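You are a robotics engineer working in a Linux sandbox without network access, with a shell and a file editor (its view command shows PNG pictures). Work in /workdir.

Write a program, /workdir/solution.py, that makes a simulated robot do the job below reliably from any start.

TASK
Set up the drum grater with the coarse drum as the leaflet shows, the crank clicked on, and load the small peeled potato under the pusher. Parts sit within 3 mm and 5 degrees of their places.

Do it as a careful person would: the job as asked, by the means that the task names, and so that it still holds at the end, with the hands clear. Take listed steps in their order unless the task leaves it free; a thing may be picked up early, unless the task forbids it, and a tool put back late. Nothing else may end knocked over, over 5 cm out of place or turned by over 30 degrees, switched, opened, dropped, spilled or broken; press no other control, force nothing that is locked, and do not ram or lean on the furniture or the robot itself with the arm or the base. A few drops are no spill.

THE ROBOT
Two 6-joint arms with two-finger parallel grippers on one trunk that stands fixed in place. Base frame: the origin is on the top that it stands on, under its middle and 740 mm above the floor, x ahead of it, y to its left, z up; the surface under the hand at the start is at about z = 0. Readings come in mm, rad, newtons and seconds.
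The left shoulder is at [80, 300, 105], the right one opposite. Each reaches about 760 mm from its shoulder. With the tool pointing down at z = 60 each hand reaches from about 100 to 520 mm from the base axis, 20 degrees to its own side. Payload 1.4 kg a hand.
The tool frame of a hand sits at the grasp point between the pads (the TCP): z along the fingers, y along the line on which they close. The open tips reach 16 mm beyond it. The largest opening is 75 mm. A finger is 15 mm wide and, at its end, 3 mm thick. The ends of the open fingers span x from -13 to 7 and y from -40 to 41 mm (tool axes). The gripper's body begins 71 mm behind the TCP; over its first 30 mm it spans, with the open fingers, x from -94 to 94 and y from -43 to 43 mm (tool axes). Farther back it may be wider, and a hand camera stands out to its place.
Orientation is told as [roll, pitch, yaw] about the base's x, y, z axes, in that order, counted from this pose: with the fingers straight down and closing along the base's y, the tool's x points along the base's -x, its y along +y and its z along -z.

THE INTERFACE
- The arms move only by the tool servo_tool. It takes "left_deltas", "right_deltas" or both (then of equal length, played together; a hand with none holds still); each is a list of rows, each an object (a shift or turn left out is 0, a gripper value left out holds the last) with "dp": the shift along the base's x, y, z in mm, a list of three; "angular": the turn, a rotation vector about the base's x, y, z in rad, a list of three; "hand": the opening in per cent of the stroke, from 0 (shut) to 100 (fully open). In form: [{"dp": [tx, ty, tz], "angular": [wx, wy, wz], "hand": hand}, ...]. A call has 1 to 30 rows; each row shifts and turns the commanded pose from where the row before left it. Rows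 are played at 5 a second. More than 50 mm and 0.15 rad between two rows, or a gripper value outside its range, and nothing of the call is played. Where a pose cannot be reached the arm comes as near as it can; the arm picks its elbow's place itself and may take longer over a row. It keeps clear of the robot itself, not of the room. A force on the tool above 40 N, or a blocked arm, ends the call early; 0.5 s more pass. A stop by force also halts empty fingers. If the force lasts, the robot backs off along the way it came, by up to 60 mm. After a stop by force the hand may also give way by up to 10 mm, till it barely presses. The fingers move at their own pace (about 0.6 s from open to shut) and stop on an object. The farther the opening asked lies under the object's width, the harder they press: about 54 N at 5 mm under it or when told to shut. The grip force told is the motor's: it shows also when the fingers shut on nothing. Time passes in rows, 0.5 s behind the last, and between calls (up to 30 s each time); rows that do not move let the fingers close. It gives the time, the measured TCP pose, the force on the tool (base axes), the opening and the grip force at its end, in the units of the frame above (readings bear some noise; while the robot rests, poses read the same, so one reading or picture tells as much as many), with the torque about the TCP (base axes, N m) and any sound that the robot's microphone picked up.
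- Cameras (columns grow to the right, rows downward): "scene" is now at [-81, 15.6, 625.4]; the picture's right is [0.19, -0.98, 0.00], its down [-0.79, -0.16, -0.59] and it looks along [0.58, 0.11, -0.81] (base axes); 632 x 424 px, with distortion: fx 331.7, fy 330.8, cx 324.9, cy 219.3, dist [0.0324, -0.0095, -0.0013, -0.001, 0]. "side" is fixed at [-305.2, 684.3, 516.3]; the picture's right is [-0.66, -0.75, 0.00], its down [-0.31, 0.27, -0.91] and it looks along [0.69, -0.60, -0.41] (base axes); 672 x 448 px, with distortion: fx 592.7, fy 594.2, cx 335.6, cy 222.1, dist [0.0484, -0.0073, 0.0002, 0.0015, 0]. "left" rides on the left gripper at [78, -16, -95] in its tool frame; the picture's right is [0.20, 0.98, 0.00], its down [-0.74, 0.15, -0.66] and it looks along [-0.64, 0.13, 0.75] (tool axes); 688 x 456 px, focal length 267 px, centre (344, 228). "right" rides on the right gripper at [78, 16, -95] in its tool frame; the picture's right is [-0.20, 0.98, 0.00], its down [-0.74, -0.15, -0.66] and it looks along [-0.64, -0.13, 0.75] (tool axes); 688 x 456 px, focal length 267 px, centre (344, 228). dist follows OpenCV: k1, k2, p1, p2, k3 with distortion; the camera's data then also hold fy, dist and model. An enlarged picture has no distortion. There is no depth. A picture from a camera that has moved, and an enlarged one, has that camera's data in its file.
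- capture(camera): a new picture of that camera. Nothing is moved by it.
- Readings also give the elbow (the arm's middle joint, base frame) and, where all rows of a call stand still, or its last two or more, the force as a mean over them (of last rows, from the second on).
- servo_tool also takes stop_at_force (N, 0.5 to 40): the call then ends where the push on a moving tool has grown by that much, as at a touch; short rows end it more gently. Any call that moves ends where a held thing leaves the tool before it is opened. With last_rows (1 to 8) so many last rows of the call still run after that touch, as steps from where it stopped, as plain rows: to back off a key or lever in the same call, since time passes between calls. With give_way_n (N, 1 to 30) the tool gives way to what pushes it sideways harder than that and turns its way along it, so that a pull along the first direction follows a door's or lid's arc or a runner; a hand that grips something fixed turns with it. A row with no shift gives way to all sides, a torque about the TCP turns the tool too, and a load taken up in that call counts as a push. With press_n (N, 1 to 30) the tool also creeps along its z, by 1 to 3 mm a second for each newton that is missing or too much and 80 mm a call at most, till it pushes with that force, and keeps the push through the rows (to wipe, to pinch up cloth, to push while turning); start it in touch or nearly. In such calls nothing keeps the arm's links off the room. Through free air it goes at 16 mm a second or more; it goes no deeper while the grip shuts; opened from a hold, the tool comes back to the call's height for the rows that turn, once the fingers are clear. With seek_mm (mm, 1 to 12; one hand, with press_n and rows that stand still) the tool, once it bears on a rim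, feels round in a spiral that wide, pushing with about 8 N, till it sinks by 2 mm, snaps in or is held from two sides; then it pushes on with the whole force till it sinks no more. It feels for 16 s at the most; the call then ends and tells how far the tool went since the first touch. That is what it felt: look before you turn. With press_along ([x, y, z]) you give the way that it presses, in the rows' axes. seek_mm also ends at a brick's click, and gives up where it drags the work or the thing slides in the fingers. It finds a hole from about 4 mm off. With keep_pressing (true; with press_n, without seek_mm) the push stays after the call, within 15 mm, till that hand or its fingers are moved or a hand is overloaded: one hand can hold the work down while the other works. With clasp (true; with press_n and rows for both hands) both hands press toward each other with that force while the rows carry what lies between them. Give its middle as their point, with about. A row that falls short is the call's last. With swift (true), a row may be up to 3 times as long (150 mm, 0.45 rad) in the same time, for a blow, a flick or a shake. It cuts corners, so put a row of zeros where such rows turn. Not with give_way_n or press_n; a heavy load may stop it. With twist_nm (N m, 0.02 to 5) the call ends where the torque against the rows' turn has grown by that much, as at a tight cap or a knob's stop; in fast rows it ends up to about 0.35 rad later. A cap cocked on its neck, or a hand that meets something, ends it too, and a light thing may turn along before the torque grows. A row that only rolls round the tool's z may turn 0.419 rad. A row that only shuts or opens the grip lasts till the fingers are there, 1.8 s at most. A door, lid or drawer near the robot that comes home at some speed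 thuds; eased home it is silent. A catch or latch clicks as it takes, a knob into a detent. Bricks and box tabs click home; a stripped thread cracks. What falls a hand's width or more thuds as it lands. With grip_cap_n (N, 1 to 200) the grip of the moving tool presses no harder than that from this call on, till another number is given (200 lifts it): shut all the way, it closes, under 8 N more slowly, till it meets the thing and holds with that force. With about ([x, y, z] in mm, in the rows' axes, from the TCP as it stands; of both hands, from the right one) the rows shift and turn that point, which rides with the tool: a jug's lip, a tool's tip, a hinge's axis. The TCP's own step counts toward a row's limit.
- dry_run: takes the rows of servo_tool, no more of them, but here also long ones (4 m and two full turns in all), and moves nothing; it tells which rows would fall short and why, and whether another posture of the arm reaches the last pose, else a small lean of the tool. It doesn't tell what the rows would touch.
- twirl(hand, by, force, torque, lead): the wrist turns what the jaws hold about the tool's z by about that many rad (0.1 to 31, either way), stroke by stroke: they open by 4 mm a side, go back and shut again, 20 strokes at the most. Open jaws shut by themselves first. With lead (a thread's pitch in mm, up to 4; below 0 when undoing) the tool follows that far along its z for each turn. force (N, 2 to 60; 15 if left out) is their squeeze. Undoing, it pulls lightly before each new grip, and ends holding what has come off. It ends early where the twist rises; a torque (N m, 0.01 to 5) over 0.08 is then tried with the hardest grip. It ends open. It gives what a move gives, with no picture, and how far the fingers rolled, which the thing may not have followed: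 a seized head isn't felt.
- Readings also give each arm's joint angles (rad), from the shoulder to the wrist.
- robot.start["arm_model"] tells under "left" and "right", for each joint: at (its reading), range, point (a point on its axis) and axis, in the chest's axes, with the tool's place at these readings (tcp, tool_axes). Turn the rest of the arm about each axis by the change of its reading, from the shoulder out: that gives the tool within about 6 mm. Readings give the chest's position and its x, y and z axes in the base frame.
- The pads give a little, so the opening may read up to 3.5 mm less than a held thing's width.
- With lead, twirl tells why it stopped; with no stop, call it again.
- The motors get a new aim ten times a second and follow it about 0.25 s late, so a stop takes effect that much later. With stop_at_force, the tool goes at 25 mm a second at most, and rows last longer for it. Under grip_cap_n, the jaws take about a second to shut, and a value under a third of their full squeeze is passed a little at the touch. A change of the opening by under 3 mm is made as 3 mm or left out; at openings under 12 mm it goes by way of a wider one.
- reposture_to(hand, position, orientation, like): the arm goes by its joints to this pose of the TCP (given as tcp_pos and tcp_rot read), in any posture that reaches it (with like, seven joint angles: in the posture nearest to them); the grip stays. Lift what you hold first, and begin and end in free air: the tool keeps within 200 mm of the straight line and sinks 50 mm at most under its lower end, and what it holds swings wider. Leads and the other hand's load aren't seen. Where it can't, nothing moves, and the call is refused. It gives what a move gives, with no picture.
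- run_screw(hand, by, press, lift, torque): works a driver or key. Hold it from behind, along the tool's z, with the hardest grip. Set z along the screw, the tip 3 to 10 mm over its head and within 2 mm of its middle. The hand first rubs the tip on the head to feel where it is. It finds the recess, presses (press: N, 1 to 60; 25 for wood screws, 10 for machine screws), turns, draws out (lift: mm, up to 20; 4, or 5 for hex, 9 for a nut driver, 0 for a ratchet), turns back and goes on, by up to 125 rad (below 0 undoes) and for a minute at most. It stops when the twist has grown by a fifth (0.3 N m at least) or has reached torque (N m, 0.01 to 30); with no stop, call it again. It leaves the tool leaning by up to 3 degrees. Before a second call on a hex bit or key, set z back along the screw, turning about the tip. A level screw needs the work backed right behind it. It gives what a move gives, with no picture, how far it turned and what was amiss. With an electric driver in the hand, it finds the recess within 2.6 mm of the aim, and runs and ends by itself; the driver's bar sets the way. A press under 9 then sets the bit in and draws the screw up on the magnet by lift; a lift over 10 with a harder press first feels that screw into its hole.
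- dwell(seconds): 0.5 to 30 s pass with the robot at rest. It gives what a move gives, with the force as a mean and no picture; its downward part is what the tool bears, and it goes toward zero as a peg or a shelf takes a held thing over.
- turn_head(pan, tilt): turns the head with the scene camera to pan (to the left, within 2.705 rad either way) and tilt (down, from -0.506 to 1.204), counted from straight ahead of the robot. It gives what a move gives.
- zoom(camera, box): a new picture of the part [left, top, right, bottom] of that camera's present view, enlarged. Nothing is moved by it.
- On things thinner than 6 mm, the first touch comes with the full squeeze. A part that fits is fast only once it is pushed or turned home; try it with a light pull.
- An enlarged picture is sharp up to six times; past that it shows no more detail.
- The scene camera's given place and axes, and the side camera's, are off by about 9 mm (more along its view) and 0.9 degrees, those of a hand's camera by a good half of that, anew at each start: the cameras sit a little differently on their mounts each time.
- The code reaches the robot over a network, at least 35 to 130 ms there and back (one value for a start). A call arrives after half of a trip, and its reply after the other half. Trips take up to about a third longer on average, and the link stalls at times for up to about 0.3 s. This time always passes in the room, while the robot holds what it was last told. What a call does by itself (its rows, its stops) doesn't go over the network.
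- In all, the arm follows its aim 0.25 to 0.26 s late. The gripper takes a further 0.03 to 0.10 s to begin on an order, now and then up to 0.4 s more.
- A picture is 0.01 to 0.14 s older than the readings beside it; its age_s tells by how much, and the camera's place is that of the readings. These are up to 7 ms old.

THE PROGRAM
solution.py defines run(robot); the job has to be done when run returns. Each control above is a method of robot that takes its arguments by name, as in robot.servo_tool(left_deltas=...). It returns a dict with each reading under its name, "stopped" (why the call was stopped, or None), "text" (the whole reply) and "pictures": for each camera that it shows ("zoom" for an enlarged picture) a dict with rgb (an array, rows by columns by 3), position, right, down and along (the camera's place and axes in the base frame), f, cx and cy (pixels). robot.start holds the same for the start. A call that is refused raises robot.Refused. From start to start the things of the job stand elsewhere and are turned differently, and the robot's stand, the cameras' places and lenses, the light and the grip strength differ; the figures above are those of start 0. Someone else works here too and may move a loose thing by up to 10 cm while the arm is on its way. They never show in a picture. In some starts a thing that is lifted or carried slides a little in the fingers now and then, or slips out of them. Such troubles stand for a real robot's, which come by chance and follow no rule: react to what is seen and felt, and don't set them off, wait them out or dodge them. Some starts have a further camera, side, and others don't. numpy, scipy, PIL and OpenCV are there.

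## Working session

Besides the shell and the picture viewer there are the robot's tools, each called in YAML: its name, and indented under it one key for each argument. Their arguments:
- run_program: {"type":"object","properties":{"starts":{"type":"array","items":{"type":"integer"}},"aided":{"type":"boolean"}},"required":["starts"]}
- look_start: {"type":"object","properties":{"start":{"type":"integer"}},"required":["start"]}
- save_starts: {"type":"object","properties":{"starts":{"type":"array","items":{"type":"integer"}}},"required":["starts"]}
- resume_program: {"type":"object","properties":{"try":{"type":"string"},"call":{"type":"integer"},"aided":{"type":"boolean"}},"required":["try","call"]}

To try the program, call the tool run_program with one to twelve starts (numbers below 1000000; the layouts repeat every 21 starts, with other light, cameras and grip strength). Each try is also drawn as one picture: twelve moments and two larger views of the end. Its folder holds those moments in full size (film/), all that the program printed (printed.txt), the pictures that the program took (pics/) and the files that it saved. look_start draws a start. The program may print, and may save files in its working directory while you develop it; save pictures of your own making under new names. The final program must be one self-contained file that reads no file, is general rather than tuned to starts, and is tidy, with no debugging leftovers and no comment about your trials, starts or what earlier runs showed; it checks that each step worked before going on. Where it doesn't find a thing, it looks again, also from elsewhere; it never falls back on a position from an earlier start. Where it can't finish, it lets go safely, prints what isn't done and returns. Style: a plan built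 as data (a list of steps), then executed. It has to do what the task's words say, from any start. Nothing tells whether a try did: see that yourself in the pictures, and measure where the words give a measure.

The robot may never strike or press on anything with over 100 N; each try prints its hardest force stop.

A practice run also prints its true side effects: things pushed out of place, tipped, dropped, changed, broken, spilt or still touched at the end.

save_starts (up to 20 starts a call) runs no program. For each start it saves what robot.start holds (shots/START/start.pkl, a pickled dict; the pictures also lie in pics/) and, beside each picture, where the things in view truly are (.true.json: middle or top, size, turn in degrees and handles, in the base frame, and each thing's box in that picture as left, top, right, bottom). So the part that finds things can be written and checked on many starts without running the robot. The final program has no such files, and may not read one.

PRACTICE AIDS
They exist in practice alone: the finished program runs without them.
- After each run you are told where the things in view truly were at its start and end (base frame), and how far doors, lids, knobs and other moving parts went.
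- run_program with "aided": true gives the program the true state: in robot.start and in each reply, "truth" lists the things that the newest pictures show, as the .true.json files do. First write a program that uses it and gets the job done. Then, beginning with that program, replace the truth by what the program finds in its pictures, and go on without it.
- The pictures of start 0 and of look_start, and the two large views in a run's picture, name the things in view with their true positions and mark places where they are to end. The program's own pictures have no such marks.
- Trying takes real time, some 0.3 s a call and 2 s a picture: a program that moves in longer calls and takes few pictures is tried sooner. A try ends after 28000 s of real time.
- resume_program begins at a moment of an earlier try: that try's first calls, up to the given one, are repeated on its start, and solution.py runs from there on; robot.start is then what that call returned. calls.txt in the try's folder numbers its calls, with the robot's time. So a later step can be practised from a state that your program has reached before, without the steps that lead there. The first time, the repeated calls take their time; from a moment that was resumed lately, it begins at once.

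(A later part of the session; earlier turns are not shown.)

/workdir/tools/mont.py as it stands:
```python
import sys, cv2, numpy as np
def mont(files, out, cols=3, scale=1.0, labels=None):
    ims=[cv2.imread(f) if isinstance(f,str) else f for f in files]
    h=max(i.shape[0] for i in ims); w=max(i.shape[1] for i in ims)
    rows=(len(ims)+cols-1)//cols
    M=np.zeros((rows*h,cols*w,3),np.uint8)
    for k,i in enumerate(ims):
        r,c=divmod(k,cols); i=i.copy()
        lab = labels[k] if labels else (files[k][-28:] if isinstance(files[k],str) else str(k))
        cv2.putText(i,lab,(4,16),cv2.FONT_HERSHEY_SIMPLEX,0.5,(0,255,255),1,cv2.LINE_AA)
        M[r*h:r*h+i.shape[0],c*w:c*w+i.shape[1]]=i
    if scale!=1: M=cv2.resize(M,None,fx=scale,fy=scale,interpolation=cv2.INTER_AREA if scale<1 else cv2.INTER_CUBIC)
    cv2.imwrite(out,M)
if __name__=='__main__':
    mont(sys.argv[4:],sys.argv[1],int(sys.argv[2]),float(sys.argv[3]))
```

```bash
cd /workdir; cat tools/l.sh; grep -n -E 'survey|seek|TROUBLE|pick|left the tool|thud' runs/030_start45/log.txt | cut -c1-260 | tail -50
```

```text
#!/bin/sh
# l.sh run start [from] [width] [to] : short log without looks
sed -n "/${3:-take_stock}/,/${5:-NEVER}/p" /workdir/runs/$1_start$2/log.txt | grep -v '^ *[~^]*$\|take_stock$\|^  \. boa\|^ *\. (\|\] look' | sed 's/missing \[\] //; s/ fin\[[^]]*\]//; s/ [0-9]*r\]/]/' | cut -c1-${4:-200}
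2:  [25 13s 78r] survey 1 missing [] bas[236,-127,52] fin[356,56,39] hou[387,-319,88] bow[359,185,34] dru[251,60,39] pus[396,-459,47] pot[233,171,32] cra[253,-422,21] pin[235,-300,32]
5:  [25 13s 79r] pick left bowl grip([48.  0. 36.] w2 back57)
27:  [92 104s 197r] survey 12 missing [] bas[236,-127,52] fin[356,56,39] hou[387,-319,88] bow<0.0 1.4> dru[251,60,39] pus[396,-459,47] pot[233,171,32] cra[253,-422,21] pin[235,-300,32]
30:  [92 104s 201r] pick left housing grip([  0.   0. 140.] w54 back67)
58:  [194 221s 387r] survey 26 missing [] bas[236,-127,52] fin[356,56,39] hou<0.5 0.5> bow<0.0 1.6> dru[251,60,39] pus[396,-459,47] pot[233,171,32] cra[253,-422,21] pin[235,-300,32]
61:  [194 221s 392r] pick right pin grip([60.  0.  0.] w7 back48)
100:  [333 408s 671r] survey 44 missing [] bas[236,-127,52] fin[356,56,39] hou<0.3 0.6> bow<0.0 1.6> dru[251,60,39] pus[396,-459,47] pot[233,171,32] cra[253,-422,21] pin<19.8 1.2>
113:  [387 482s 771r] survey 49 missing [] bas[236,-127,52] fin[356,56,39] hou<0.4 0.7> bow<0.0 1.6> dru[251,60,39] pus[396,-459,47] pot[233,171,32] cra[253,-422,21] pin<0.6 2.9>
116:  [387 482s 773r] pick left drum grip([4. 0. 0.] w59 back48)
137:  [481 596s 969r] survey 58 missing [] bas[236,-127,52] fin[356,56,39] hou<0.3 0.7> bow<0.0 1.6> dru<12.9 0.1> pus[396,-459,47] pot[233,171,32] cra[253,-422,21] pin<0.5 2.7>
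150:  [532 658s 1056r] survey 63 missing [] bas[236,-127,52] fin[356,56,39] hou<0.4 0.7> bow<0.0 1.6> dru<-0.2 0.3> pus[396,-459,47] pot[233,171,32] cra[253,-422,21] pin<0.7 1.7>
153:  [532 658s 1062r] pick right crank grip([ 44.   0. -52.] w21 back48)
155:    [537 673s 1076r] TROUBLE the crank is not where it was
158:  [553 684s 1099r] survey 65 missing [] bas[236,-127,52] fin[356,56,39] hou<0.6 0.6> bow<0.0 1.7> dru<-0.2 0.2> pus[396,-459,47] pot[233,171,32] pin<0.8 1.8> cra[320,-448,21]
161:  [553 684s 1100r] pick right crank grip([ 44.   0. -52.] w21 back48)
179:    . <<607 heard: thud, thud | stopped in row 5 (right hand): the held thing left the tool; the commanded pose is now the measured one>>
180:    [607 759s 1223r] TROUBLE a move ended early: stopped in row 5 (right hand): the held thing left the tool; the commanded pose is now the measured one
185:  [629 786s 1262r] survey 73 missing ['crank'] bas[236,-127,52] fin[356,56,39] hou<0.8 0.6> bow<0.0 1.6> dru<-0.2 0.5> pus[396,-459,47] pot[233,171,32] pin<0.6 2.0>
187:  [643 800s 1284r] survey 74 missing ['crank'] bas[237,-127,52] fin[356,56,39] hou<0.6 0.7> bow<0.0 1.6> dru<-0.1 0.9> pus[396,-459,47] pot[233,171,32] pin<0.7 2.2>
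188:  [654 820s 1306r] seek 75 left missing ['crank']
189:  [664 837s 1327r] seek 76 right missing ['crank']
191:  [666 847s 1336r] TROUBLE the crank is not to be seen
194:  [676 847s 1346r] survey 77 missing ['crank'] bas[237,-127,52] fin[356,56,39] hou<0.6 0.7> bow<0.0 1.6> dru<-0.1 1.0> pus[396,-459,47] pot[233,171,32] pin<0.7 2.1>
196:  [690 860s 1365r] survey 78 missing ['crank'] bas[237,-127,52] fin[356,56,39] hou<0.6 0.7> bow<0.0 1.6> dru<-0.1 0.4> pus[396,-459,47] pot[233,171,32] pin<0.8 2.0>
197:  [701 880s 1386r] seek 79 left missing ['crank']
198:  [710 896s 1406r] seek 80 right missing ['crank']
200:  [712 908s 1416r] TROUBLE the crank is not to be seen
203:  [722 908s 1429r] survey 81 missing ['crank'] bas[237,-127,52] fin[356,56,39] hou<0.6 0.7> bow<0.0 1.6> dru<-0.1 0.4> pus[396,-459,47] pot[233,171,32] pin<0.8 1.9>
205:  [736 922s 1449r] survey 82 missing ['crank'] bas[237,-127,52] fin[356,56,39] hou<0.6 0.8> bow<0.0 1.6> dru<-0.1 0.8> pus[396,-459,47] pot[233,171,32] pin<0.7 2.2>
206:  [747 942s 1470r] seek 83 left missing ['crank']
207:  [756 957s 1491r] seek 84 right missing []
210:  [758 968s 1527r] pick right crank grip([ 44.   0. -52.] w21 back48)
222:    . <<794 stopped in row 10 (right hand): the held thing left the tool; the commanded pose is now the measured one>>
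223:    [794 1048s 1643r] TROUBLE a move ended early: stopped in row 10 (right hand): the held thing left the tool; the commanded pose is now the measured one
228:  [809 1058s 1666r] survey 90 missing [] bas[237,-127,52] fin[356,56,39] hou<0.6 0.7> bow<0.0 1.6> dru<-0.2 0.2> pus[396,-459,47] pot[233,171,32] pin<0.9 2.0> cra[447,-384,13]
231:  [809 1058s 1759r] TROUBLE no hand can bring the crank to its place
234:  [819 1058s 1789r] survey 91 missing [] bas[237,-127,52] fin[356,56,39] hou<0.5 0.8> bow<0.0 1.6> dru<-0.1 0.3> pus[396,-459,47] pot[233,171,32] pin<0.8 2.1> cra[447,-384,13]
```

View /workdir/runs/030_start45/v073_survey.jpg

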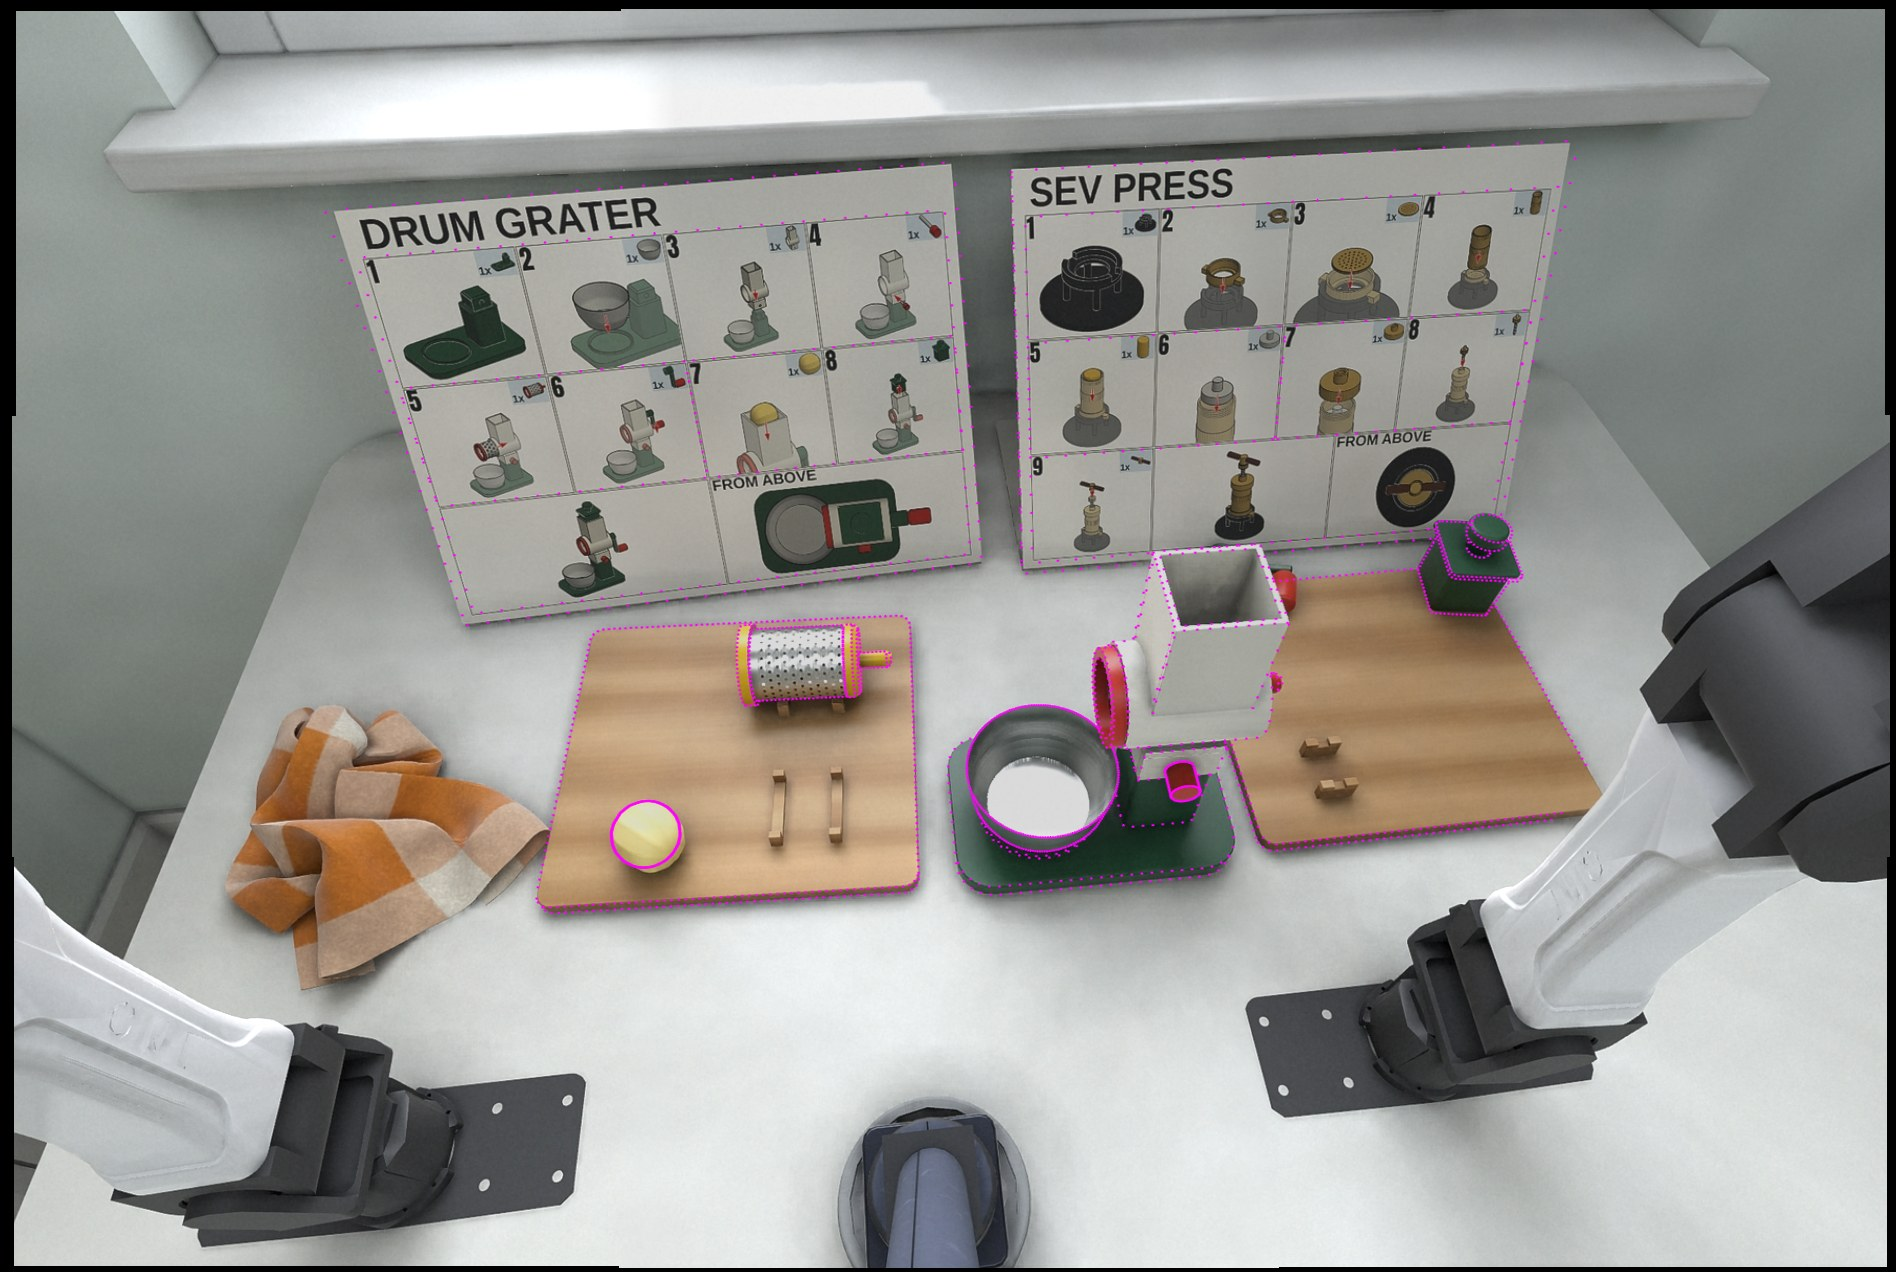

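View /workdir/runs/030_start45/v084_seek.jpg

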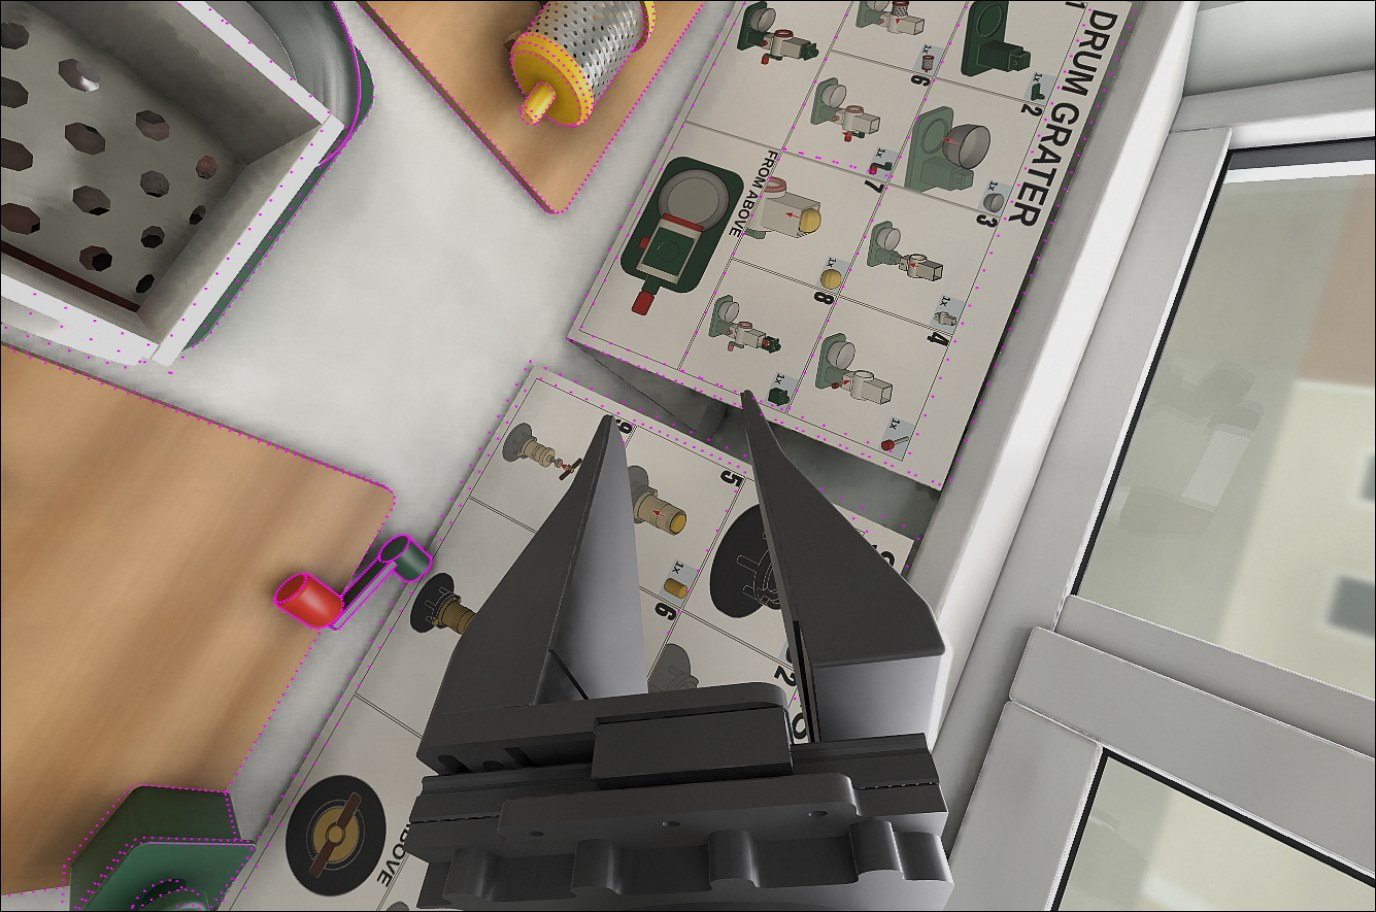

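```bash
cd /workdir; python tools/mont.py view/m.png 2 0.55 runs/030_start45/v075_seek.jpg runs/030_start45/v076_seek.jpg runs/030_start45/v080_seek.jpg runs/030_start45/v091_survey.jpg; cat src/e_fit.py
```

```text
def slack(mm, degrees):
    """How far a pose may be off: standard deviations along and about three axes."""
    return np.diag(np.concatenate([np.broadcast_to(mm, 3), np.broadcast_to(degrees, 3) * DEG]))


def level_slack(mm, degrees):
    return slack((mm, mm, 0), (0, 0, degrees))


def match_template(maps, layers, pixels, weights, low, span):
    """Sums the maps under a set of points for every shift from low to low + span."""
    total = np.zeros(span[::-1], np.float32)
    height, width = maps[0].shape
    for layer, (x, y), weight in zip(layers, (np.rint(pixels).astype(int) + low).tolist(), weights):
        x0, y0, x1, y1 = max(x, 0), max(y, 0), min(x + span[0], width), min(y + span[1], height)
        if x0 < x1 and y0 < y1:
            total[y0 - y:y1 - y, x0 - x:x1 - x] += weight * maps[layer][y0:y1, x0:x1]
    return total


def template(trace, shrink):
    """Points to match for a trace: (index in the trace, layer, offset in pixels, weight)."""
    index = np.arange(len(trace))
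    direction = np.arctan2(trace.normal[:, 1], trace.normal[:, 0]) / math.pi * DIRECTIONS
    tinted = index[trace.outline & (trace.colour != COLOURS.index('steel'))][::2]
    return (np.concatenate([index, tinted]),
            np.concatenate([np.rint(direction).astype(int) % DIRECTIONS, DIRECTIONS + trace.colour[tinted]]),
            np.concatenate([0 * trace.normal, -(1.5 + shrink) * trace.normal[tinted]]),
            np.concatenate([np.full(len(index), 1 / len(index)), np.full(len(tinted), 0.4 / max(len(tinted), 1))]))


class Fit:
    """Moves frames, each within its slack, till the things' lines lie on the pictures' edges."""

    def __init__(self, slacks, scenery):
        self.scenery, self.free, count = scenery, {}, 0
        for f, S in slacks.items():
            S = S[:, np.abs(S).sum(0) > 0]
            self.free[f] = f.local, S, slice(count, count + S.shape[1])
            count += S.shape[1]
        self.u, self.information = np.zeros(count), np.eye(count)
        self.pairs, self.support = [], {}

    def set(self, u):
        self.u = u
        for f, (start, S, part) in self.free.items():
            f.local = nudged(start, S @ u[part])

    def motion(self, points, thing, observer):
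        """How points on a thing move against an observer, by the unknowns."""
        out = np.zeros((len(points), 3, len(self.u)))
        for sign, lineage in ((1, thing.lineage()), (-1, observer.lineage())):
            for f in lineage:
                if f in self.free:
                    _, S, part = self.free[f]
                    R = f.parent.T[:3, :3] if f.parent else np.eye(3)
                    swing = np.cross((R @ S[3:]).T, (points - f.T[:3, 3])[:, None])
                    out[:, :, part] += sign * (R @ S[:3] + swing.transpose(0, 2, 1))
        return out

    def flow(self, trace):
        """How a trace's pixels move by the unknowns."""
        camera = trace.view.camera
        points = apply(trace.thing.T, trace.own)
        local = apply(inv(camera.T), points)
        moves = camera.T[:3, :3].T @ self.motion(points, trace.thing, camera)
        return trace.scale[:, None, None] * (moves[:, :2] - (local[:, :2] / local[:, 2:])[..., None] * moves[:, 2:])

    def doubt(self, thing, observer, own_points):
        """The standard deviation, in mm, of the worst known of these points of a thing."""
        moves = self.motion(apply(thing.T, own_points), thing, observer)
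        return math.sqrt(np.linalg.eigvalsh(moves @ np.linalg.inv(self.information) @ moves.transpose(0, 2, 1)).max())

    def scan(self, trace, most=3):
        """The best few coarse matches of a trace within what is still unknown."""
        root = np.linalg.cholesky(np.linalg.inv(self.information))
        flow = self.flow(trace) @ root
        drift = flow.mean(0)
        spread = drift @ drift.T + np.eye(2)
        to_shift = drift.T @ np.linalg.inv(spread)
        bend = ((flow - drift) @ (np.eye(len(self.u)) - to_shift @ drift)).reshape(-1, len(self.u))
        _, size, modes = np.linalg.svd(bend, full_matrices=False)
        size, modes = size[:4] / math.sqrt(len(trace)), modes[:4]
        window = np.minimum(3 * np.sqrt(np.diag(spread)), 260)
        if window.max() < 5 and size[0] < 1.5:
            return [self.u]
        shrink = int(np.clip(max(window.max() / 28, size[0] / 2.5), 1, max(1, np.ptp(trace.pixels, axis=0).max() / 36)))
        step = 1.3 * shrink / np.maximum(size, 1e-3)
        while np.prod(2 * np.floor(2.6 / step) + 1) > 140:
            step *= 1.15
        reach = np.ceil(window / shrink).astype(int)
        shifts = shrink * np.stack(np.meshgrid(*(np.arange(-r, r + 1) for r in reach)), -1)
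        far = np.einsum('...i,ij,...j', shifts, np.linalg.inv(spread), shifts)
        index, layers, offsets, weights = template(trace, shrink)
        found = []
        for amounts in itertools.product(*(np.arange(-(2.6 // s), 2.6 // s + 1) * s for s in step)):
            if np.linalg.norm(amounts) < 3:
                v = modes.T @ amounts
                pixels = ((trace.pixels + flow @ v)[index] + offsets + 0.5) / shrink - 0.5
                score = match_template(trace.view.search_maps(shrink), layers, pixels, weights, -reach, 2 * reach + 1)
                score = score - 0.008 * (far + v @ v)
                for _ in range(2):
                    at = np.unravel_index(score.argmax(), score.shape)
                    found.append((score[at], v + to_shift @ shifts[at]))
                    score = np.where(np.abs(shifts - shifts[at]).max(-1) < 3 * shrink, -1, score)
        chosen = []
        for _, v in sorted(found, key=lambda item: -item[0]):
            if all(np.sqrt(((flow @ (v - w)) ** 2).sum(1).mean()) > 2.5 * shrink for w in chosen):
                chosen.append(v)
                if len(chosen) == most:
                    break
        return [self.u + root @ v for v in chosen]

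    def polish(self, pairs, mean, information, spreads, count=300):
        """Settles on the nearest edges; gives the information after it and each pair's support.

        Each match has two more unknowns of its own: the thing may show a little swollen or scaled.
        """
        known, size = len(self.u), len(self.u) + 2 * len(pairs)
        prior, support = np.eye(size), dict.fromkeys(pairs, 0.0)
        prior[:known, :known] = information
        for spread in spreads:
            terms = []
            for k, (view, thing) in enumerate(pairs):
                trace = Trace(view, thing, self.scenery, count)
                if len(trace) >= 8:
                    trace.find_edges(int(2.5 * spread + 2))
                    rough = ROUGHNESS.get(thing.name, 0.1) * trace.scale
                    rows = np.zeros((len(trace), size))
                    rows[:, :known] = np.einsum('ni,nij->nj', trace.normal, self.flow(trace))
                    rows[:, known + 2 * k] = trace.outline * np.hypot(0.3, rough)
                    rows[:, known + 2 * k + 1] = 0.003 * (trace.normal * (trace.pixels - trace.pixels.mean(0))).sum(1)
                    terms.append((trace, rows, rough, min(1, 40 / len(trace)) / (0.3 ** 2 + rough ** 2)))
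            step, away = np.zeros(size), np.append(mean - self.u, np.zeros(size - known))
            for width in spread * np.array([1, 1, 1, 0.8, 0.8, 0.65, 0.65]):
                total, pull = prior.copy(), prior @ (away - step)
                for trace, rows, rough, worth in terms:
                    miss, sure = trace.weigh(rows @ step, np.maximum(width, rough)[:, None])
                    weighted = rows.T * (sure * worth / max(1, width))
                    total += weighted @ rows
                    pull += weighted @ miss
                step = step + np.linalg.solve(total, pull)
            self.set(self.u + step[:known])
            for trace, rows, rough, _ in terms:
                miss = (trace.offsets - (rows @ step)[:, None]) / np.maximum(0.9, 0.2 * trace.scale + rough)[:, None]
                support[trace.view, trace.thing] = float((trace.good * np.exp(-0.5 * miss ** 2)).max(1).mean())
        return np.linalg.inv(np.linalg.inv(total)[:known, :known]), support

    def lock(self, view, thing, needed=0.3):
        """Finds a thing in a view, and keeps the match if enough of its lines are there."""
        trace = Trace(view, thing, self.scenery, 110)
        if len(trace) < 14:
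            return False
        mean, results = self.u, []
        for start in self.scan(trace):
            self.set(start)
            information, support = self.polish([(view, thing)], mean, self.information, (4, 2, 1.2), 200)
            off = self.u - mean
            results.append((support[view, thing] - 0.004 * off @ self.information @ off, self.u, information))
        score, u, information = max(results, key=lambda result: result[0])
        self.support[view, thing] = score
        self.set(u if score >= needed else mean)
        if score >= needed:
            self.information = information
            self.pairs.append((view, thing))
        return score >= needed

    def finish(self):
        """Settles all matches together."""
        count = len(self.u)
        self.information, support = self.polish(self.pairs, np.zeros(count), np.eye(count), (1.6, 1.0), 500)
        self.support.update(support)


def match(slacks, scenery, views, things, around):
    """Fits frames to views of things, and of those around them; in another order if the first leaves doubt.

    slacks holds one or more choices of slack for each frame; a later one is tried where an earlier one fails.
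    Gives the best fit, and the pairs of a view and a thing that it should have matched.
    """
    shares = {}
    for view, thing in itertools.product(views, [*things, *around]):
        trace = Trace(view, thing, scenery, 110)
        if len(trace) >= 14 and (len(trace) > 0.3 * trace.unhidden or trace.share > 0.2):
            shares[view, thing] = math.sqrt(trace.share) * (1 if thing in things else 0.3)
    wanted, results = [pair for pair in shares if pair[1] in things], []
    ranked = sorted(views, key=lambda view: -sum(shares.get((view, thing), 0) for thing in things))
    for level, choice in enumerate(slacks):
        for first in ranked:
            order = sorted(ranked, key=lambda view: view is not first)
            fit = Fit(choice, scenery)
            for pair in itertools.product(order, sorted([*things, *around], key=lambda t: -t.shape.radius)):
                if pair in shares:
                    fit.lock(*pair, 0.33 if pair in wanted else 0.45)
            fit.finish()
            worth = sum(fit.support[pair] * shares[pair] for pair in fit.pairs) - 0.003 * fit.u @ fit.u - 0.05 * level
            least = min([fit.support.get(pair, 0) for pair in wanted], default=1) * (fit.u @ fit.u < 45)
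            results.append((worth, least, fit.u, fit))
            fit.set(0 * fit.u)
            if least > 0.58:
                break
        _, least, u, fit = max(results, key=lambda result: result[0])
        if least > 0.45:
            break
    fit.set(u)
    return fit, wanted
```

View /workdir/view/m.png

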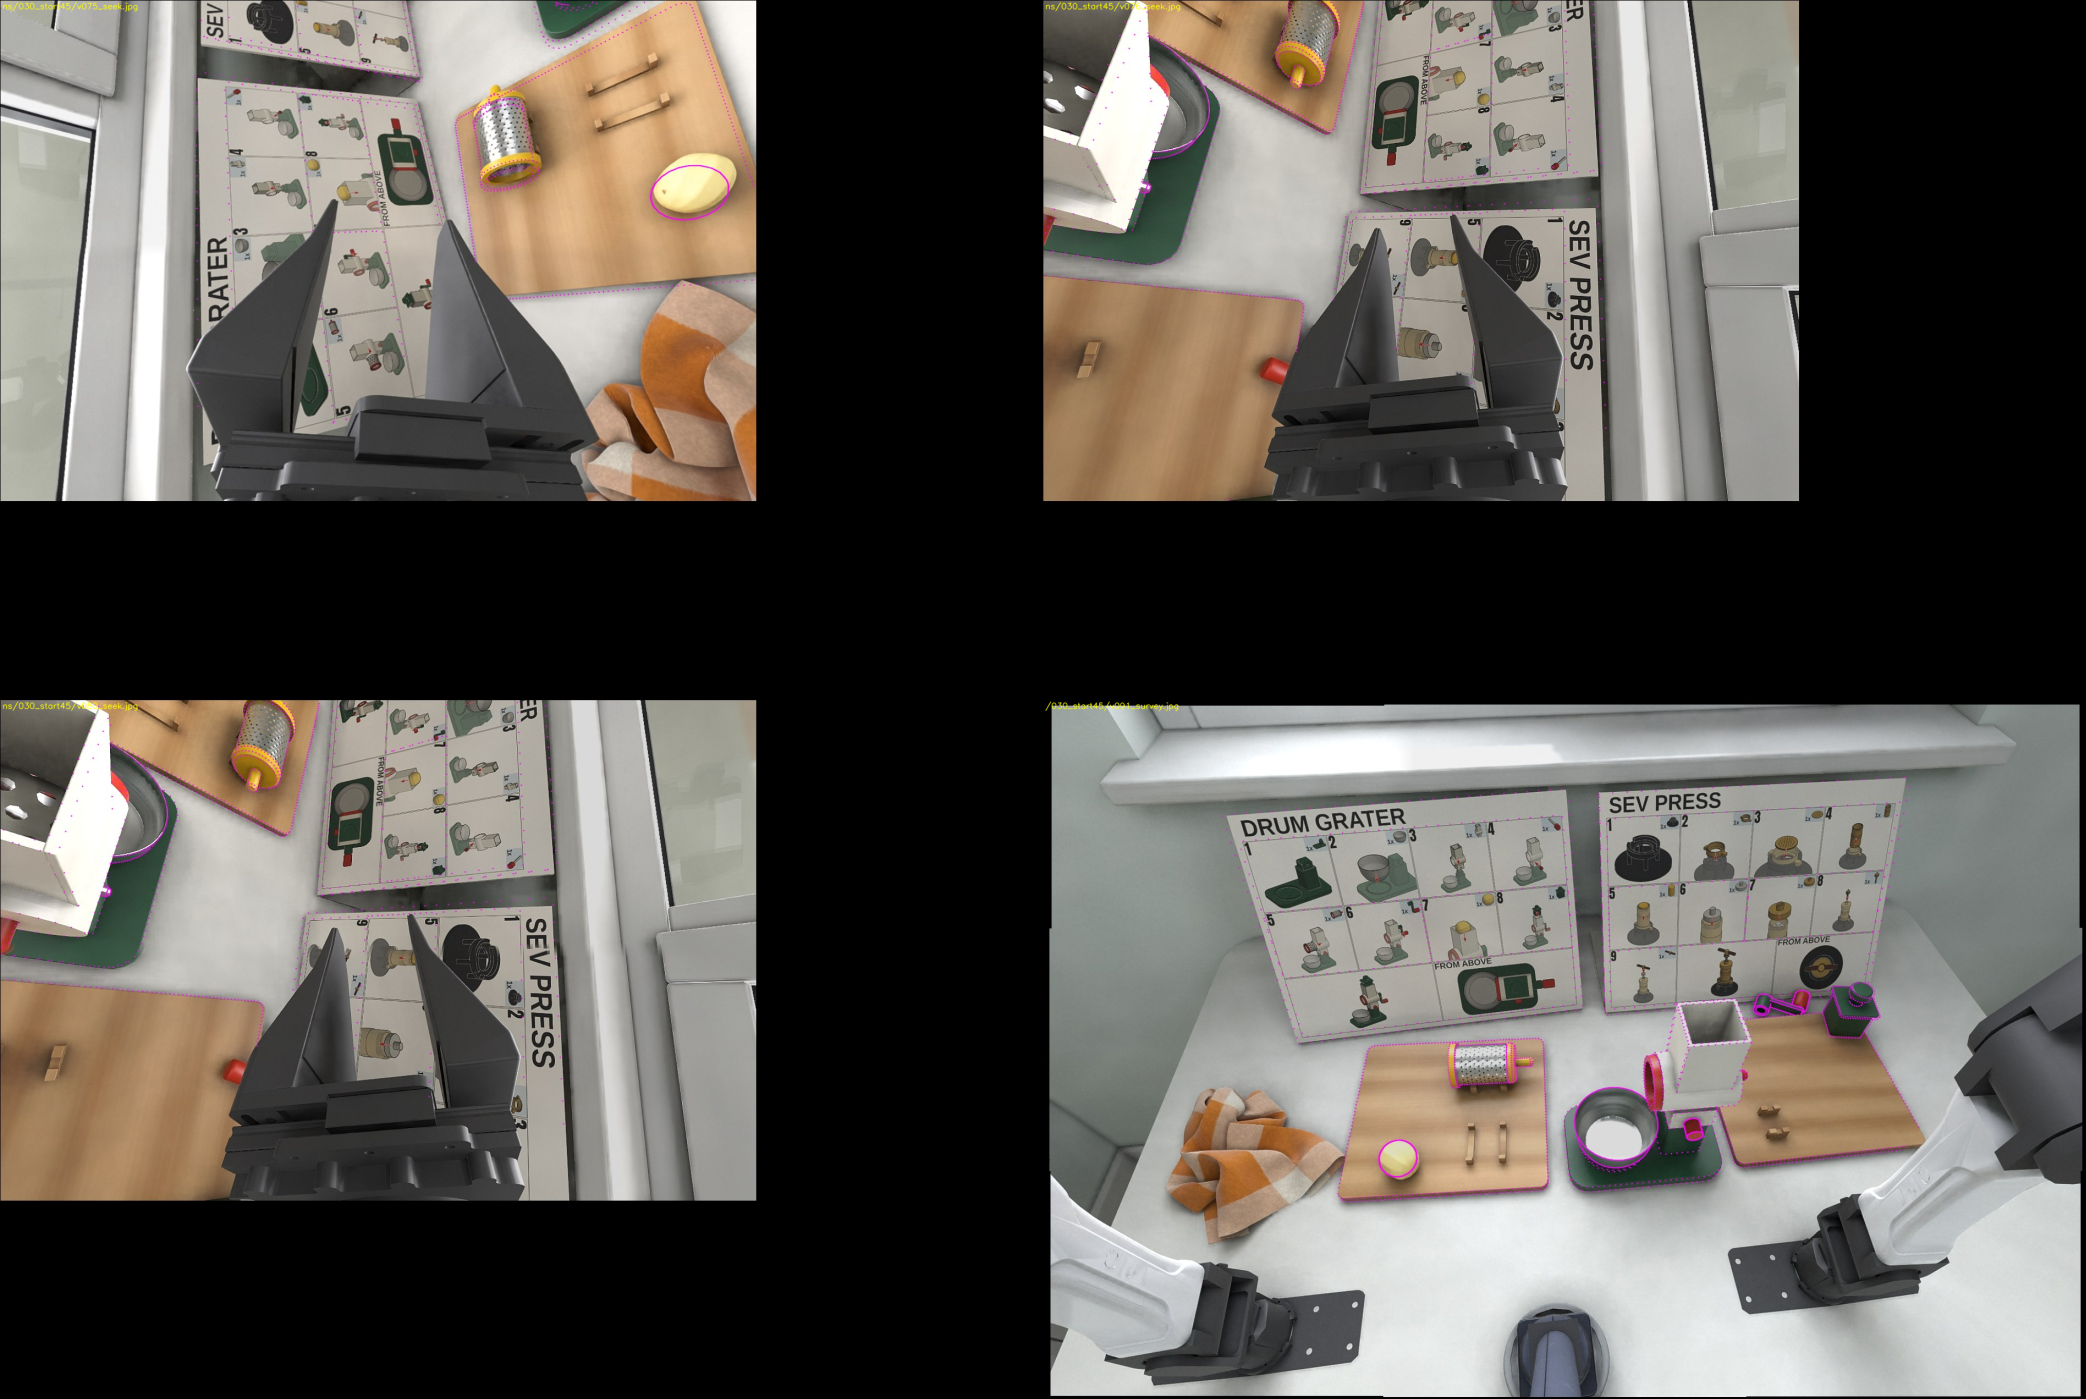

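```bash
cd /workdir/tools; cat t22.py; cat t25.py; export OMP_NUM_THREADS=1; time python t22.py crank 030_start45:090
```

```text
from t8 import *
def state(run,n):
    st=pickle.load(open('/workdir/runs/%s/state%03d.pkl'%(run,n),'rb'))
    th=[Frame(k,T,SHAPES[k]) for k,T,p in st['things']]
    return th,[TRUNK]+[Frame(s+' plate',pose(column(s)*[1,1,0]),SHAPES['plate']) for s in SIDE]+[Frame('cradle',T,CRADLES[k]) for k,T in st['cradles'].items()]
if __name__=='__main__':
  name=sys.argv[1]
  for arg in sys.argv[2:]:
    run,n=arg.split(':'); th,fixed=state(run,int(n)); get=lambda k:[t for t in th if t.name==k][0]; thing=get(name)
    obs={s:[t for t in th if t is not thing]+fixed for s in ARMS}
    print(arg,np.round(thing.centre),'x',np.round(thing.T[:3,0],2),'z',np.round(thing.T[:3,2],2),'low %.1f'%apply(thing.T,thing.shape.corners)[:,2].min(),'base',np.round(get('base').T[:3,3]))
    for arm in ARMS:
        ways=grips(name,arm.side); out=[]
        for strict in (1,0.6,0.2):
            c=prospects(arm,name,ways,variants(name,thing.T),LIFT*Z,obs[arm],strict); out.append('%d/%.1f'%(np.isfinite(c).sum(),c.min()))
        free=prospects(arm,name,ways,variants(name,thing.T),LIFT*Z,[TRUNK],0.2)
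        each={o.name:int(np.isfinite(prospects(arm,name,ways,variants(name,thing.T),LIFT*Z,[o],0.2)).sum()) for o in obs[arm]}
        print('  ',arm.side,len(ways),out,'free',np.isfinite(free).sum(),{k:v for k,v in each.items() if v<np.isfinite(free).sum()})
# feasibility of a first grip on randomly dropped parts
from t8 import *
rng=np.random.default_rng(0); N=int(os.environ.get('N',25))
for name in sys.argv[1].split(','):
  res=[];bad=[]
  for n,bx in (('9',330),('2',250),('12',255),('6',285)):
    th,fixed=world(n); get=lambda k:[t for t in th if t.name==k][0]
    fixed+=cradles(th)
    y=np.mean([t.T[1,3] for t in th if t.name=='board'])
    get('base').local=pose((bx,y,0),rot(-Z*math.pi/2))
    for k,seat in SEATS.items():
        if k==name: break
        get(k).local=get(seat.on).T@seat.local
    thing=get(name); seat=SEATS[name]; a=thing.centre; b=apply(get(seat.on).T@shifted(seat.local,-(seat.clear+18)*seat.way),thing.shape.centre)
    obs=[t for t in th if t is not thing]+fixed; done=0
    while done<N:
        spot=(a+rng.uniform(0,1.0)*(b-a)+rng.normal(0,45,3))*(1,1,0)
        lev=max([TOPS[t.name] for t in th if t.name in TOPS and t.shape.height_over(apply(inv(t.T),[at(*spot[:2],5)]))[0]<0],default=0)
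        ups=[u for g in RESTS[name][:2] for u in g]
        if name=='pin': ups=[at(-0.1,0,1)]
        if name=='drum': ups=[Z]
        T=resting(thing.shape,ups[rng.integers(len(ups))],spot+lev*Z,rng.uniform(0,7))
        pts=apply(T,np.vstack([thing.shape.skin(8),*(s.centre for s in thing.shape.solids)]))
        if min(o.shape.height_over(apply(inv(o.T),pts)).min() for o in obs)<-1: continue
        done+=1; r=None
        for strict in (1,0.6,0.2):
            c=min(prospects(arm,name,grips(name,arm.side),variants(name,T),LIFT*Z,obs,strict).min() for arm in ARMS)
            if np.isfinite(c): r=strict; break
        res.append(r)
        if r is None: bad.append((n,np.round(spot[:2]-(bx,y)).astype(int).tolist(),lev))
  print(name,collections.Counter(res),bad[:14],flush=True)
030_start45:090 [ 447. -384.   13.] x [ 0.86 -0.5   0.1 ] z [0.49 0.87 0.03] low 0.0 base [ 237. -127.   -0.]
   left 1071 ['0/inf', '0/inf', '0/inf'] free 0 {}
   right 1071 ['0/inf', '0/inf', '2/21.5'] free 19 {'leaflet': 8, 'pusher': 9}
real	0m6.026s
user	0m5.545s
sys	0m0.136s
```

```bash
cd /workdir; cat src/d_view.py; sed -n 1,24p src/f_space.py; tail -12 src/g_arm.py
```

```text
# ----------------------------------------------------------------------------
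# Pictures, and fitting shapes to them
# ----------------------------------------------------------------------------

DIRECTIONS = 8


def ramp(value, low, high):
    return np.clip((value - low) / (high - low), 0, 1)


def camera_pose(picture):
    return frame(picture['position'], picture['along'], picture['down'])


def sample(image, points):
    points = points.astype(np.float32).reshape(len(points), -1, 2)
    return cv2.remap(image, points, None, cv2.INTER_LINEAR)


def in_strips(function, *images):
    """Works on pictures a few rows at a time, to spare memory; the function gives a list of layers."""
    strips = zip(*(np.array_split(image, 8) for image in images))
    return [np.vstack(layer) for layer in zip(*(function(*strip) for strip in strips))]


class View:
    """A picture without distortion, tied to the frame of its camera."""

    def __init__(self, camera, picture, white=None):
        rgb = np.asarray(picture['rgb'])
        self.camera, self.f = camera, float(picture['f'])
        self.middle = np.array([picture['cx'], picture['cy']], float) - 0.5
        self.size = np.array(rgb.shape[1::-1])
        if 'dist' in picture:
            K = np.array([[self.f, 0, self.middle[0]], [0, self.f, self.middle[1]], [0, 0, 1]])
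            lens = K * [[1, 1, 1], [1, picture['fy'] / self.f, 1], [1, 1, 1]]
            maps = cv2.initUndistortRectifyMap(lens, np.asarray(picture['dist'], float), None, K,
                                               tuple(self.size), cv2.CV_32FC1)
            rgb = cv2.remap(rgb, *maps, cv2.INTER_CUBIC, borderMode=cv2.BORDER_REPLICATE)
        self.rgb = rgb
        smooth = cv2.GaussianBlur(rgb.astype(np.float32), (0, 0), 0.7)
        self.white = self.find_white(smooth) if white is None else white
        self.colours = in_strips(lambda strip: self.classify(strip / self.white), smooth)
        level = 110 * np.log(smooth + 60)
        self.slopes = [cv2.Scharr(level, cv2.CV_32F, *d, scale=1 / 32) for d in ((1, 0), (0, 1))]
        self.maps = {}

    @staticmethod
    def find_white(rgb):
        """The colour cast, from the pale surfaces in the picture."""
        flat = rgb[::4, ::4].reshape(-1, 3)
        top, low = flat.max(1), flat.min(1)
        pale = flat[(low > 0.7 * top) & (top > 90) & (top < 248)]
        cast = np.median(pale / pale.mean(1, keepdims=True), 0) if len(pale) > 200 else np.ones(3)
        return cast.astype(np.float32)

    @staticmethod
    def classify(rgb):
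        """For each of COLOURS, how well each pixel matches it, from 0 to 1."""
        r, g, b = cv2.split(rgb + 6)
        top = np.maximum(np.maximum(r, g), b)
        tint = 1 - np.minimum(np.minimum(r, g), b) / top
        green = ramp(g / r, 1.06, 1.2) * ramp(g / b, 0.98, 1.08)
        red = ramp(r / g, 1.45, 1.9) * ramp(b / g, 0.66, 0.8)
        cream = ramp(tint, 0.36, 0.24) * ramp(top, 45, 75) * (1 - green)
        yellow = ramp(b / g, 0.5, 0.38) * ramp(g / r, 0.66, 0.74)
        black = ramp(top, 125, 90) * ramp(tint, 0.36, 0.24) * (1 - green)
        wood = ramp(r / g, 1.15, 1.25) * ramp(b / g, 0.88, 0.78) * (1 - yellow)
        potato = ramp(b / g, 0.86, 0.76) * ramp(g / r, 0.82, 0.88) * ramp(g / r, 1.12, 1.04) * (1 - yellow)
        return [green, red, cream, 1 - np.maximum(green, red), yellow, black, wood, potato]

    def pixels(self, local):
        return self.middle + self.f * local[..., :2] / np.maximum(local[..., 2:], 1.0)

    def project(self, points):
        return self.pixels(apply(inv(self.camera.T), points))

    def inside(self, pixels, border=3):
        return ((pixels >= border) & (pixels < self.size - 1 - border)).all(-1)

    def rays(self, pixels):
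        local = np.concatenate([(pixels - self.middle) / self.f, np.ones(pixels.shape[:-1] + (1,))], -1)
        return local @ self.camera.T[:3, :3].T

    def on_level(self, pixels, z):
        """Where the rays through these pixels come down to the height z."""
        eye, rays = self.camera.T[:3, 3], self.rays(np.asarray(pixels, float))
        return eye + rays * (z - eye[2]) / np.minimum(rays[..., 2:], -1e-3)

    @staticmethod
    def sharpness(gx, gy, nx, ny):
        """The picture's slope across a line, less its slope along the line."""
        across = np.sqrt(((gx * nx + gy * ny) ** 2).sum(-1))
        return across, np.maximum(across - 1.5 * np.sqrt(((gy * nx - gx * ny) ** 2).sum(-1)), 0)

    def search_maps(self, shrink):
        """Maps of edges by direction, then of colours, at a smaller size."""
        if shrink not in self.maps:
            size = tuple(-(-self.size // shrink))
            maps = []
            for a in np.arange(DIRECTIONS) * math.pi / DIRECTIONS:
                edge, = in_strips(lambda *g: self.sharpness(*g, math.cos(a), math.sin(a))[1:], *self.slopes)
                edge = cv2.dilate(edge * edge / (edge * edge + 9), np.ones((shrink | 1,) * 2, np.uint8))
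                edge = cv2.resize(edge, size, interpolation=cv2.INTER_AREA)
                maps.append(cv2.GaussianBlur(edge, (0, 0), 0.7) - 0.5 * cv2.GaussianBlur(edge, (0, 0), 4))
            self.maps[shrink] = maps + [cv2.resize(c, size, interpolation=cv2.INTER_AREA) if shrink > 1 else c
                                        for c in self.colours]
        return self.maps[shrink]


class Trace:
    """The points on a thing's lines that a view should show."""

    def __init__(self, view, thing, others=(), count=400, border=3):
        shape, T = thing.shape, thing.T
        eye = view.camera.T[:3, 3]
        own_eye = apply(inv(T), eye)
        edge, t, outline = shape.lines(own_eye, count)
        own = shape.on_edges(edge, t)
        to_camera = inv(view.camera.T) @ T
        local = apply(to_camera, own)
        keep = np.flatnonzero((local[:, 2] > 15) & view.inside(view.pixels(local), border))
        keep = keep[~shape.hides(own_eye, own[keep])]
        self.unhidden = len(keep)
        keep = keep[~hidden_by([o for o in others if o is not thing], eye, apply(T, own[keep]))]
        self.view, self.thing, self.share = view, thing, len(keep) / count
        self.edge, self.t, self.outline, self.own = edge[keep], t[keep], outline[keep], own[keep]
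        self.colour = shape.colours[self.edge]
        a, b, n1, n2 = shape.edges[self.edge].transpose(1, 0, 2)
        local = local[keep]
        self.pixels = view.pixels(local)
        along = unit(view.pixels(local + 0.1 * unit(b - a) @ to_camera[:3, :3].T) - self.pixels)
        outward = view.pixels(local + 0.1 * (n1 + n2) @ to_camera[:3, :3].T) - self.pixels
        normal = along[:, ::-1] * [1, -1]
        self.normal = normal * np.where((normal * outward).sum(1) < 0, -1, 1)[:, None]
        self.scale = view.f / local[:, 2]

    def __len__(self):
        return len(self.edge)

    def now(self):
        return self.view.project(apply(self.thing.T, self.own))

    def colour_at(self, pixels):
        out = np.zeros(pixels.shape[:-1], np.float32)
        for c in np.unique(self.colour):
            mine = self.colour == c
            out[mine] = sample(self.view.colours[c], pixels[mine]).reshape(out[mine].shape)
        return out

    def find_edges(self, reach, most=4):
        """Looks along the normals for edges: their offsets, and how good they are."""
        steps = np.arange(-reach - 1, reach + 2)
        line = self.pixels[:, None] + steps[:, None] * self.normal[:, None]
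        aside = self.normal[:, None, ::-1] * [1.5, -1.5]
        gx, gy = (sum(sample(s, line + k * aside) for k in (-1, 0, 1)) / 3 for s in self.view.slopes)
        slope, clean = self.view.sharpness(gx, gy, self.normal[:, :1, None], self.normal[:, 1:, None])
        inner = self.colour_at(line - 2.2 * self.normal[:, None])
        outer = self.colour_at(line + 2.2 * self.normal[:, None])
        match = np.where(self.outline[:, None], inner, np.maximum(inner, outer))
        good = clean ** 2 / (clean ** 2 + 4) * (0.25 + 0.75 * match)
        before, here, after = slope[:, :-2], slope[:, 1:-1], slope[:, 2:]
        good = np.where((here > before) & (here >= after), good[:, 1:-1], 0)
        place = steps[1:-1] + 0.5 * (after - before) / np.maximum(2 * here - before - after, 1e-6)
        best = np.argsort(-good, 1)[:, :most]
        self.good = np.take_along_axis(good, best, 1)
        self.offsets = np.where(self.good > 0, np.take_along_axis(place, best, 1), 1e3)

    def weigh(self, moved, spread):
        """For points moved along their normals: how far off their edges lie, and how surely."""
        miss = self.offsets - moved[..., None]
        w = self.good * np.exp(-0.5 * (miss / spread) ** 2)
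        total = w.sum(-1)
        return (w * miss).sum(-1) / (total + 1e-9), total / (total + 0.15)
# ----------------------------------------------------------------------------
# Keeping clear of things, and finding ways between them
# ----------------------------------------------------------------------------

JOINT_REACH = np.array([450, 480, 400, 260, 200, 130.0])
FAR = 45.0
BERTH = 18.0    # the robot refuses to bring its links nearer to each other than about this
ROOM_MIDDLE, ROOM_HALF = np.array([200, 0]), np.array([520, 700])    # the arms stay over the table


def clearance(points, obstacles, shy, radii=0.0):
    """The least clearance of each set of points from the table and the obstacles; the robot's body counts shy larger."""
    flat = points.reshape(-1, 3)
    reach = FAR + np.max(radii)
    height = np.minimum(np.minimum(flat[:, 2], reach), (ROOM_HALF - np.abs(flat[:, :2] - ROOM_MIDDLE)).min(1))
    for thing in obstacles:
        extra = shy * isinstance(thing.shape, Balls)
        height = np.minimum(height, thing.shape.height_over(apply(inv(thing.T), flat), reach + extra) - extra)
    return (height.reshape(points.shape[:-1]) - radii).min(-1)


def own_clearance(points, links):
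    """The least clearance of each set of a hand's points from the arm's own shoulder and upper arm."""
    return (np.linalg.norm(points[:, :, None] - links[:, None, :5], axis=-1) - LINK_RADII[:5]).min((1, 2))
            lag = step_to(arm.hand.T, T)[free]
            wrench[free] = np.clip(wrench[free] + 0.5 * np.linalg.solve(give, lag), -most, most)
            LOG.append(str(np.round(lag * [1, 1, 57][:len(lag)])) + str(np.round(wrench[free])))  # DEV

    def relax(self, *arms):
        """Takes the tension out of arms that are in touch."""
        for _ in range(1 + any(np.linalg.norm(arm.force) > 7 for arm in arms)):
            self.play({arm: [arm.q, arm.q] for arm in arms}, {})

    def fingers(self, arms, opening, force=200):
        rows = [{'hand': float(np.clip(100 * opening / STROKE, 0, 100))}, {}, {}]
        self.note(self.robot.servo_tool(**{arm.side + '_deltas': rows for arm in arms}, grip_cap_n=force))
```

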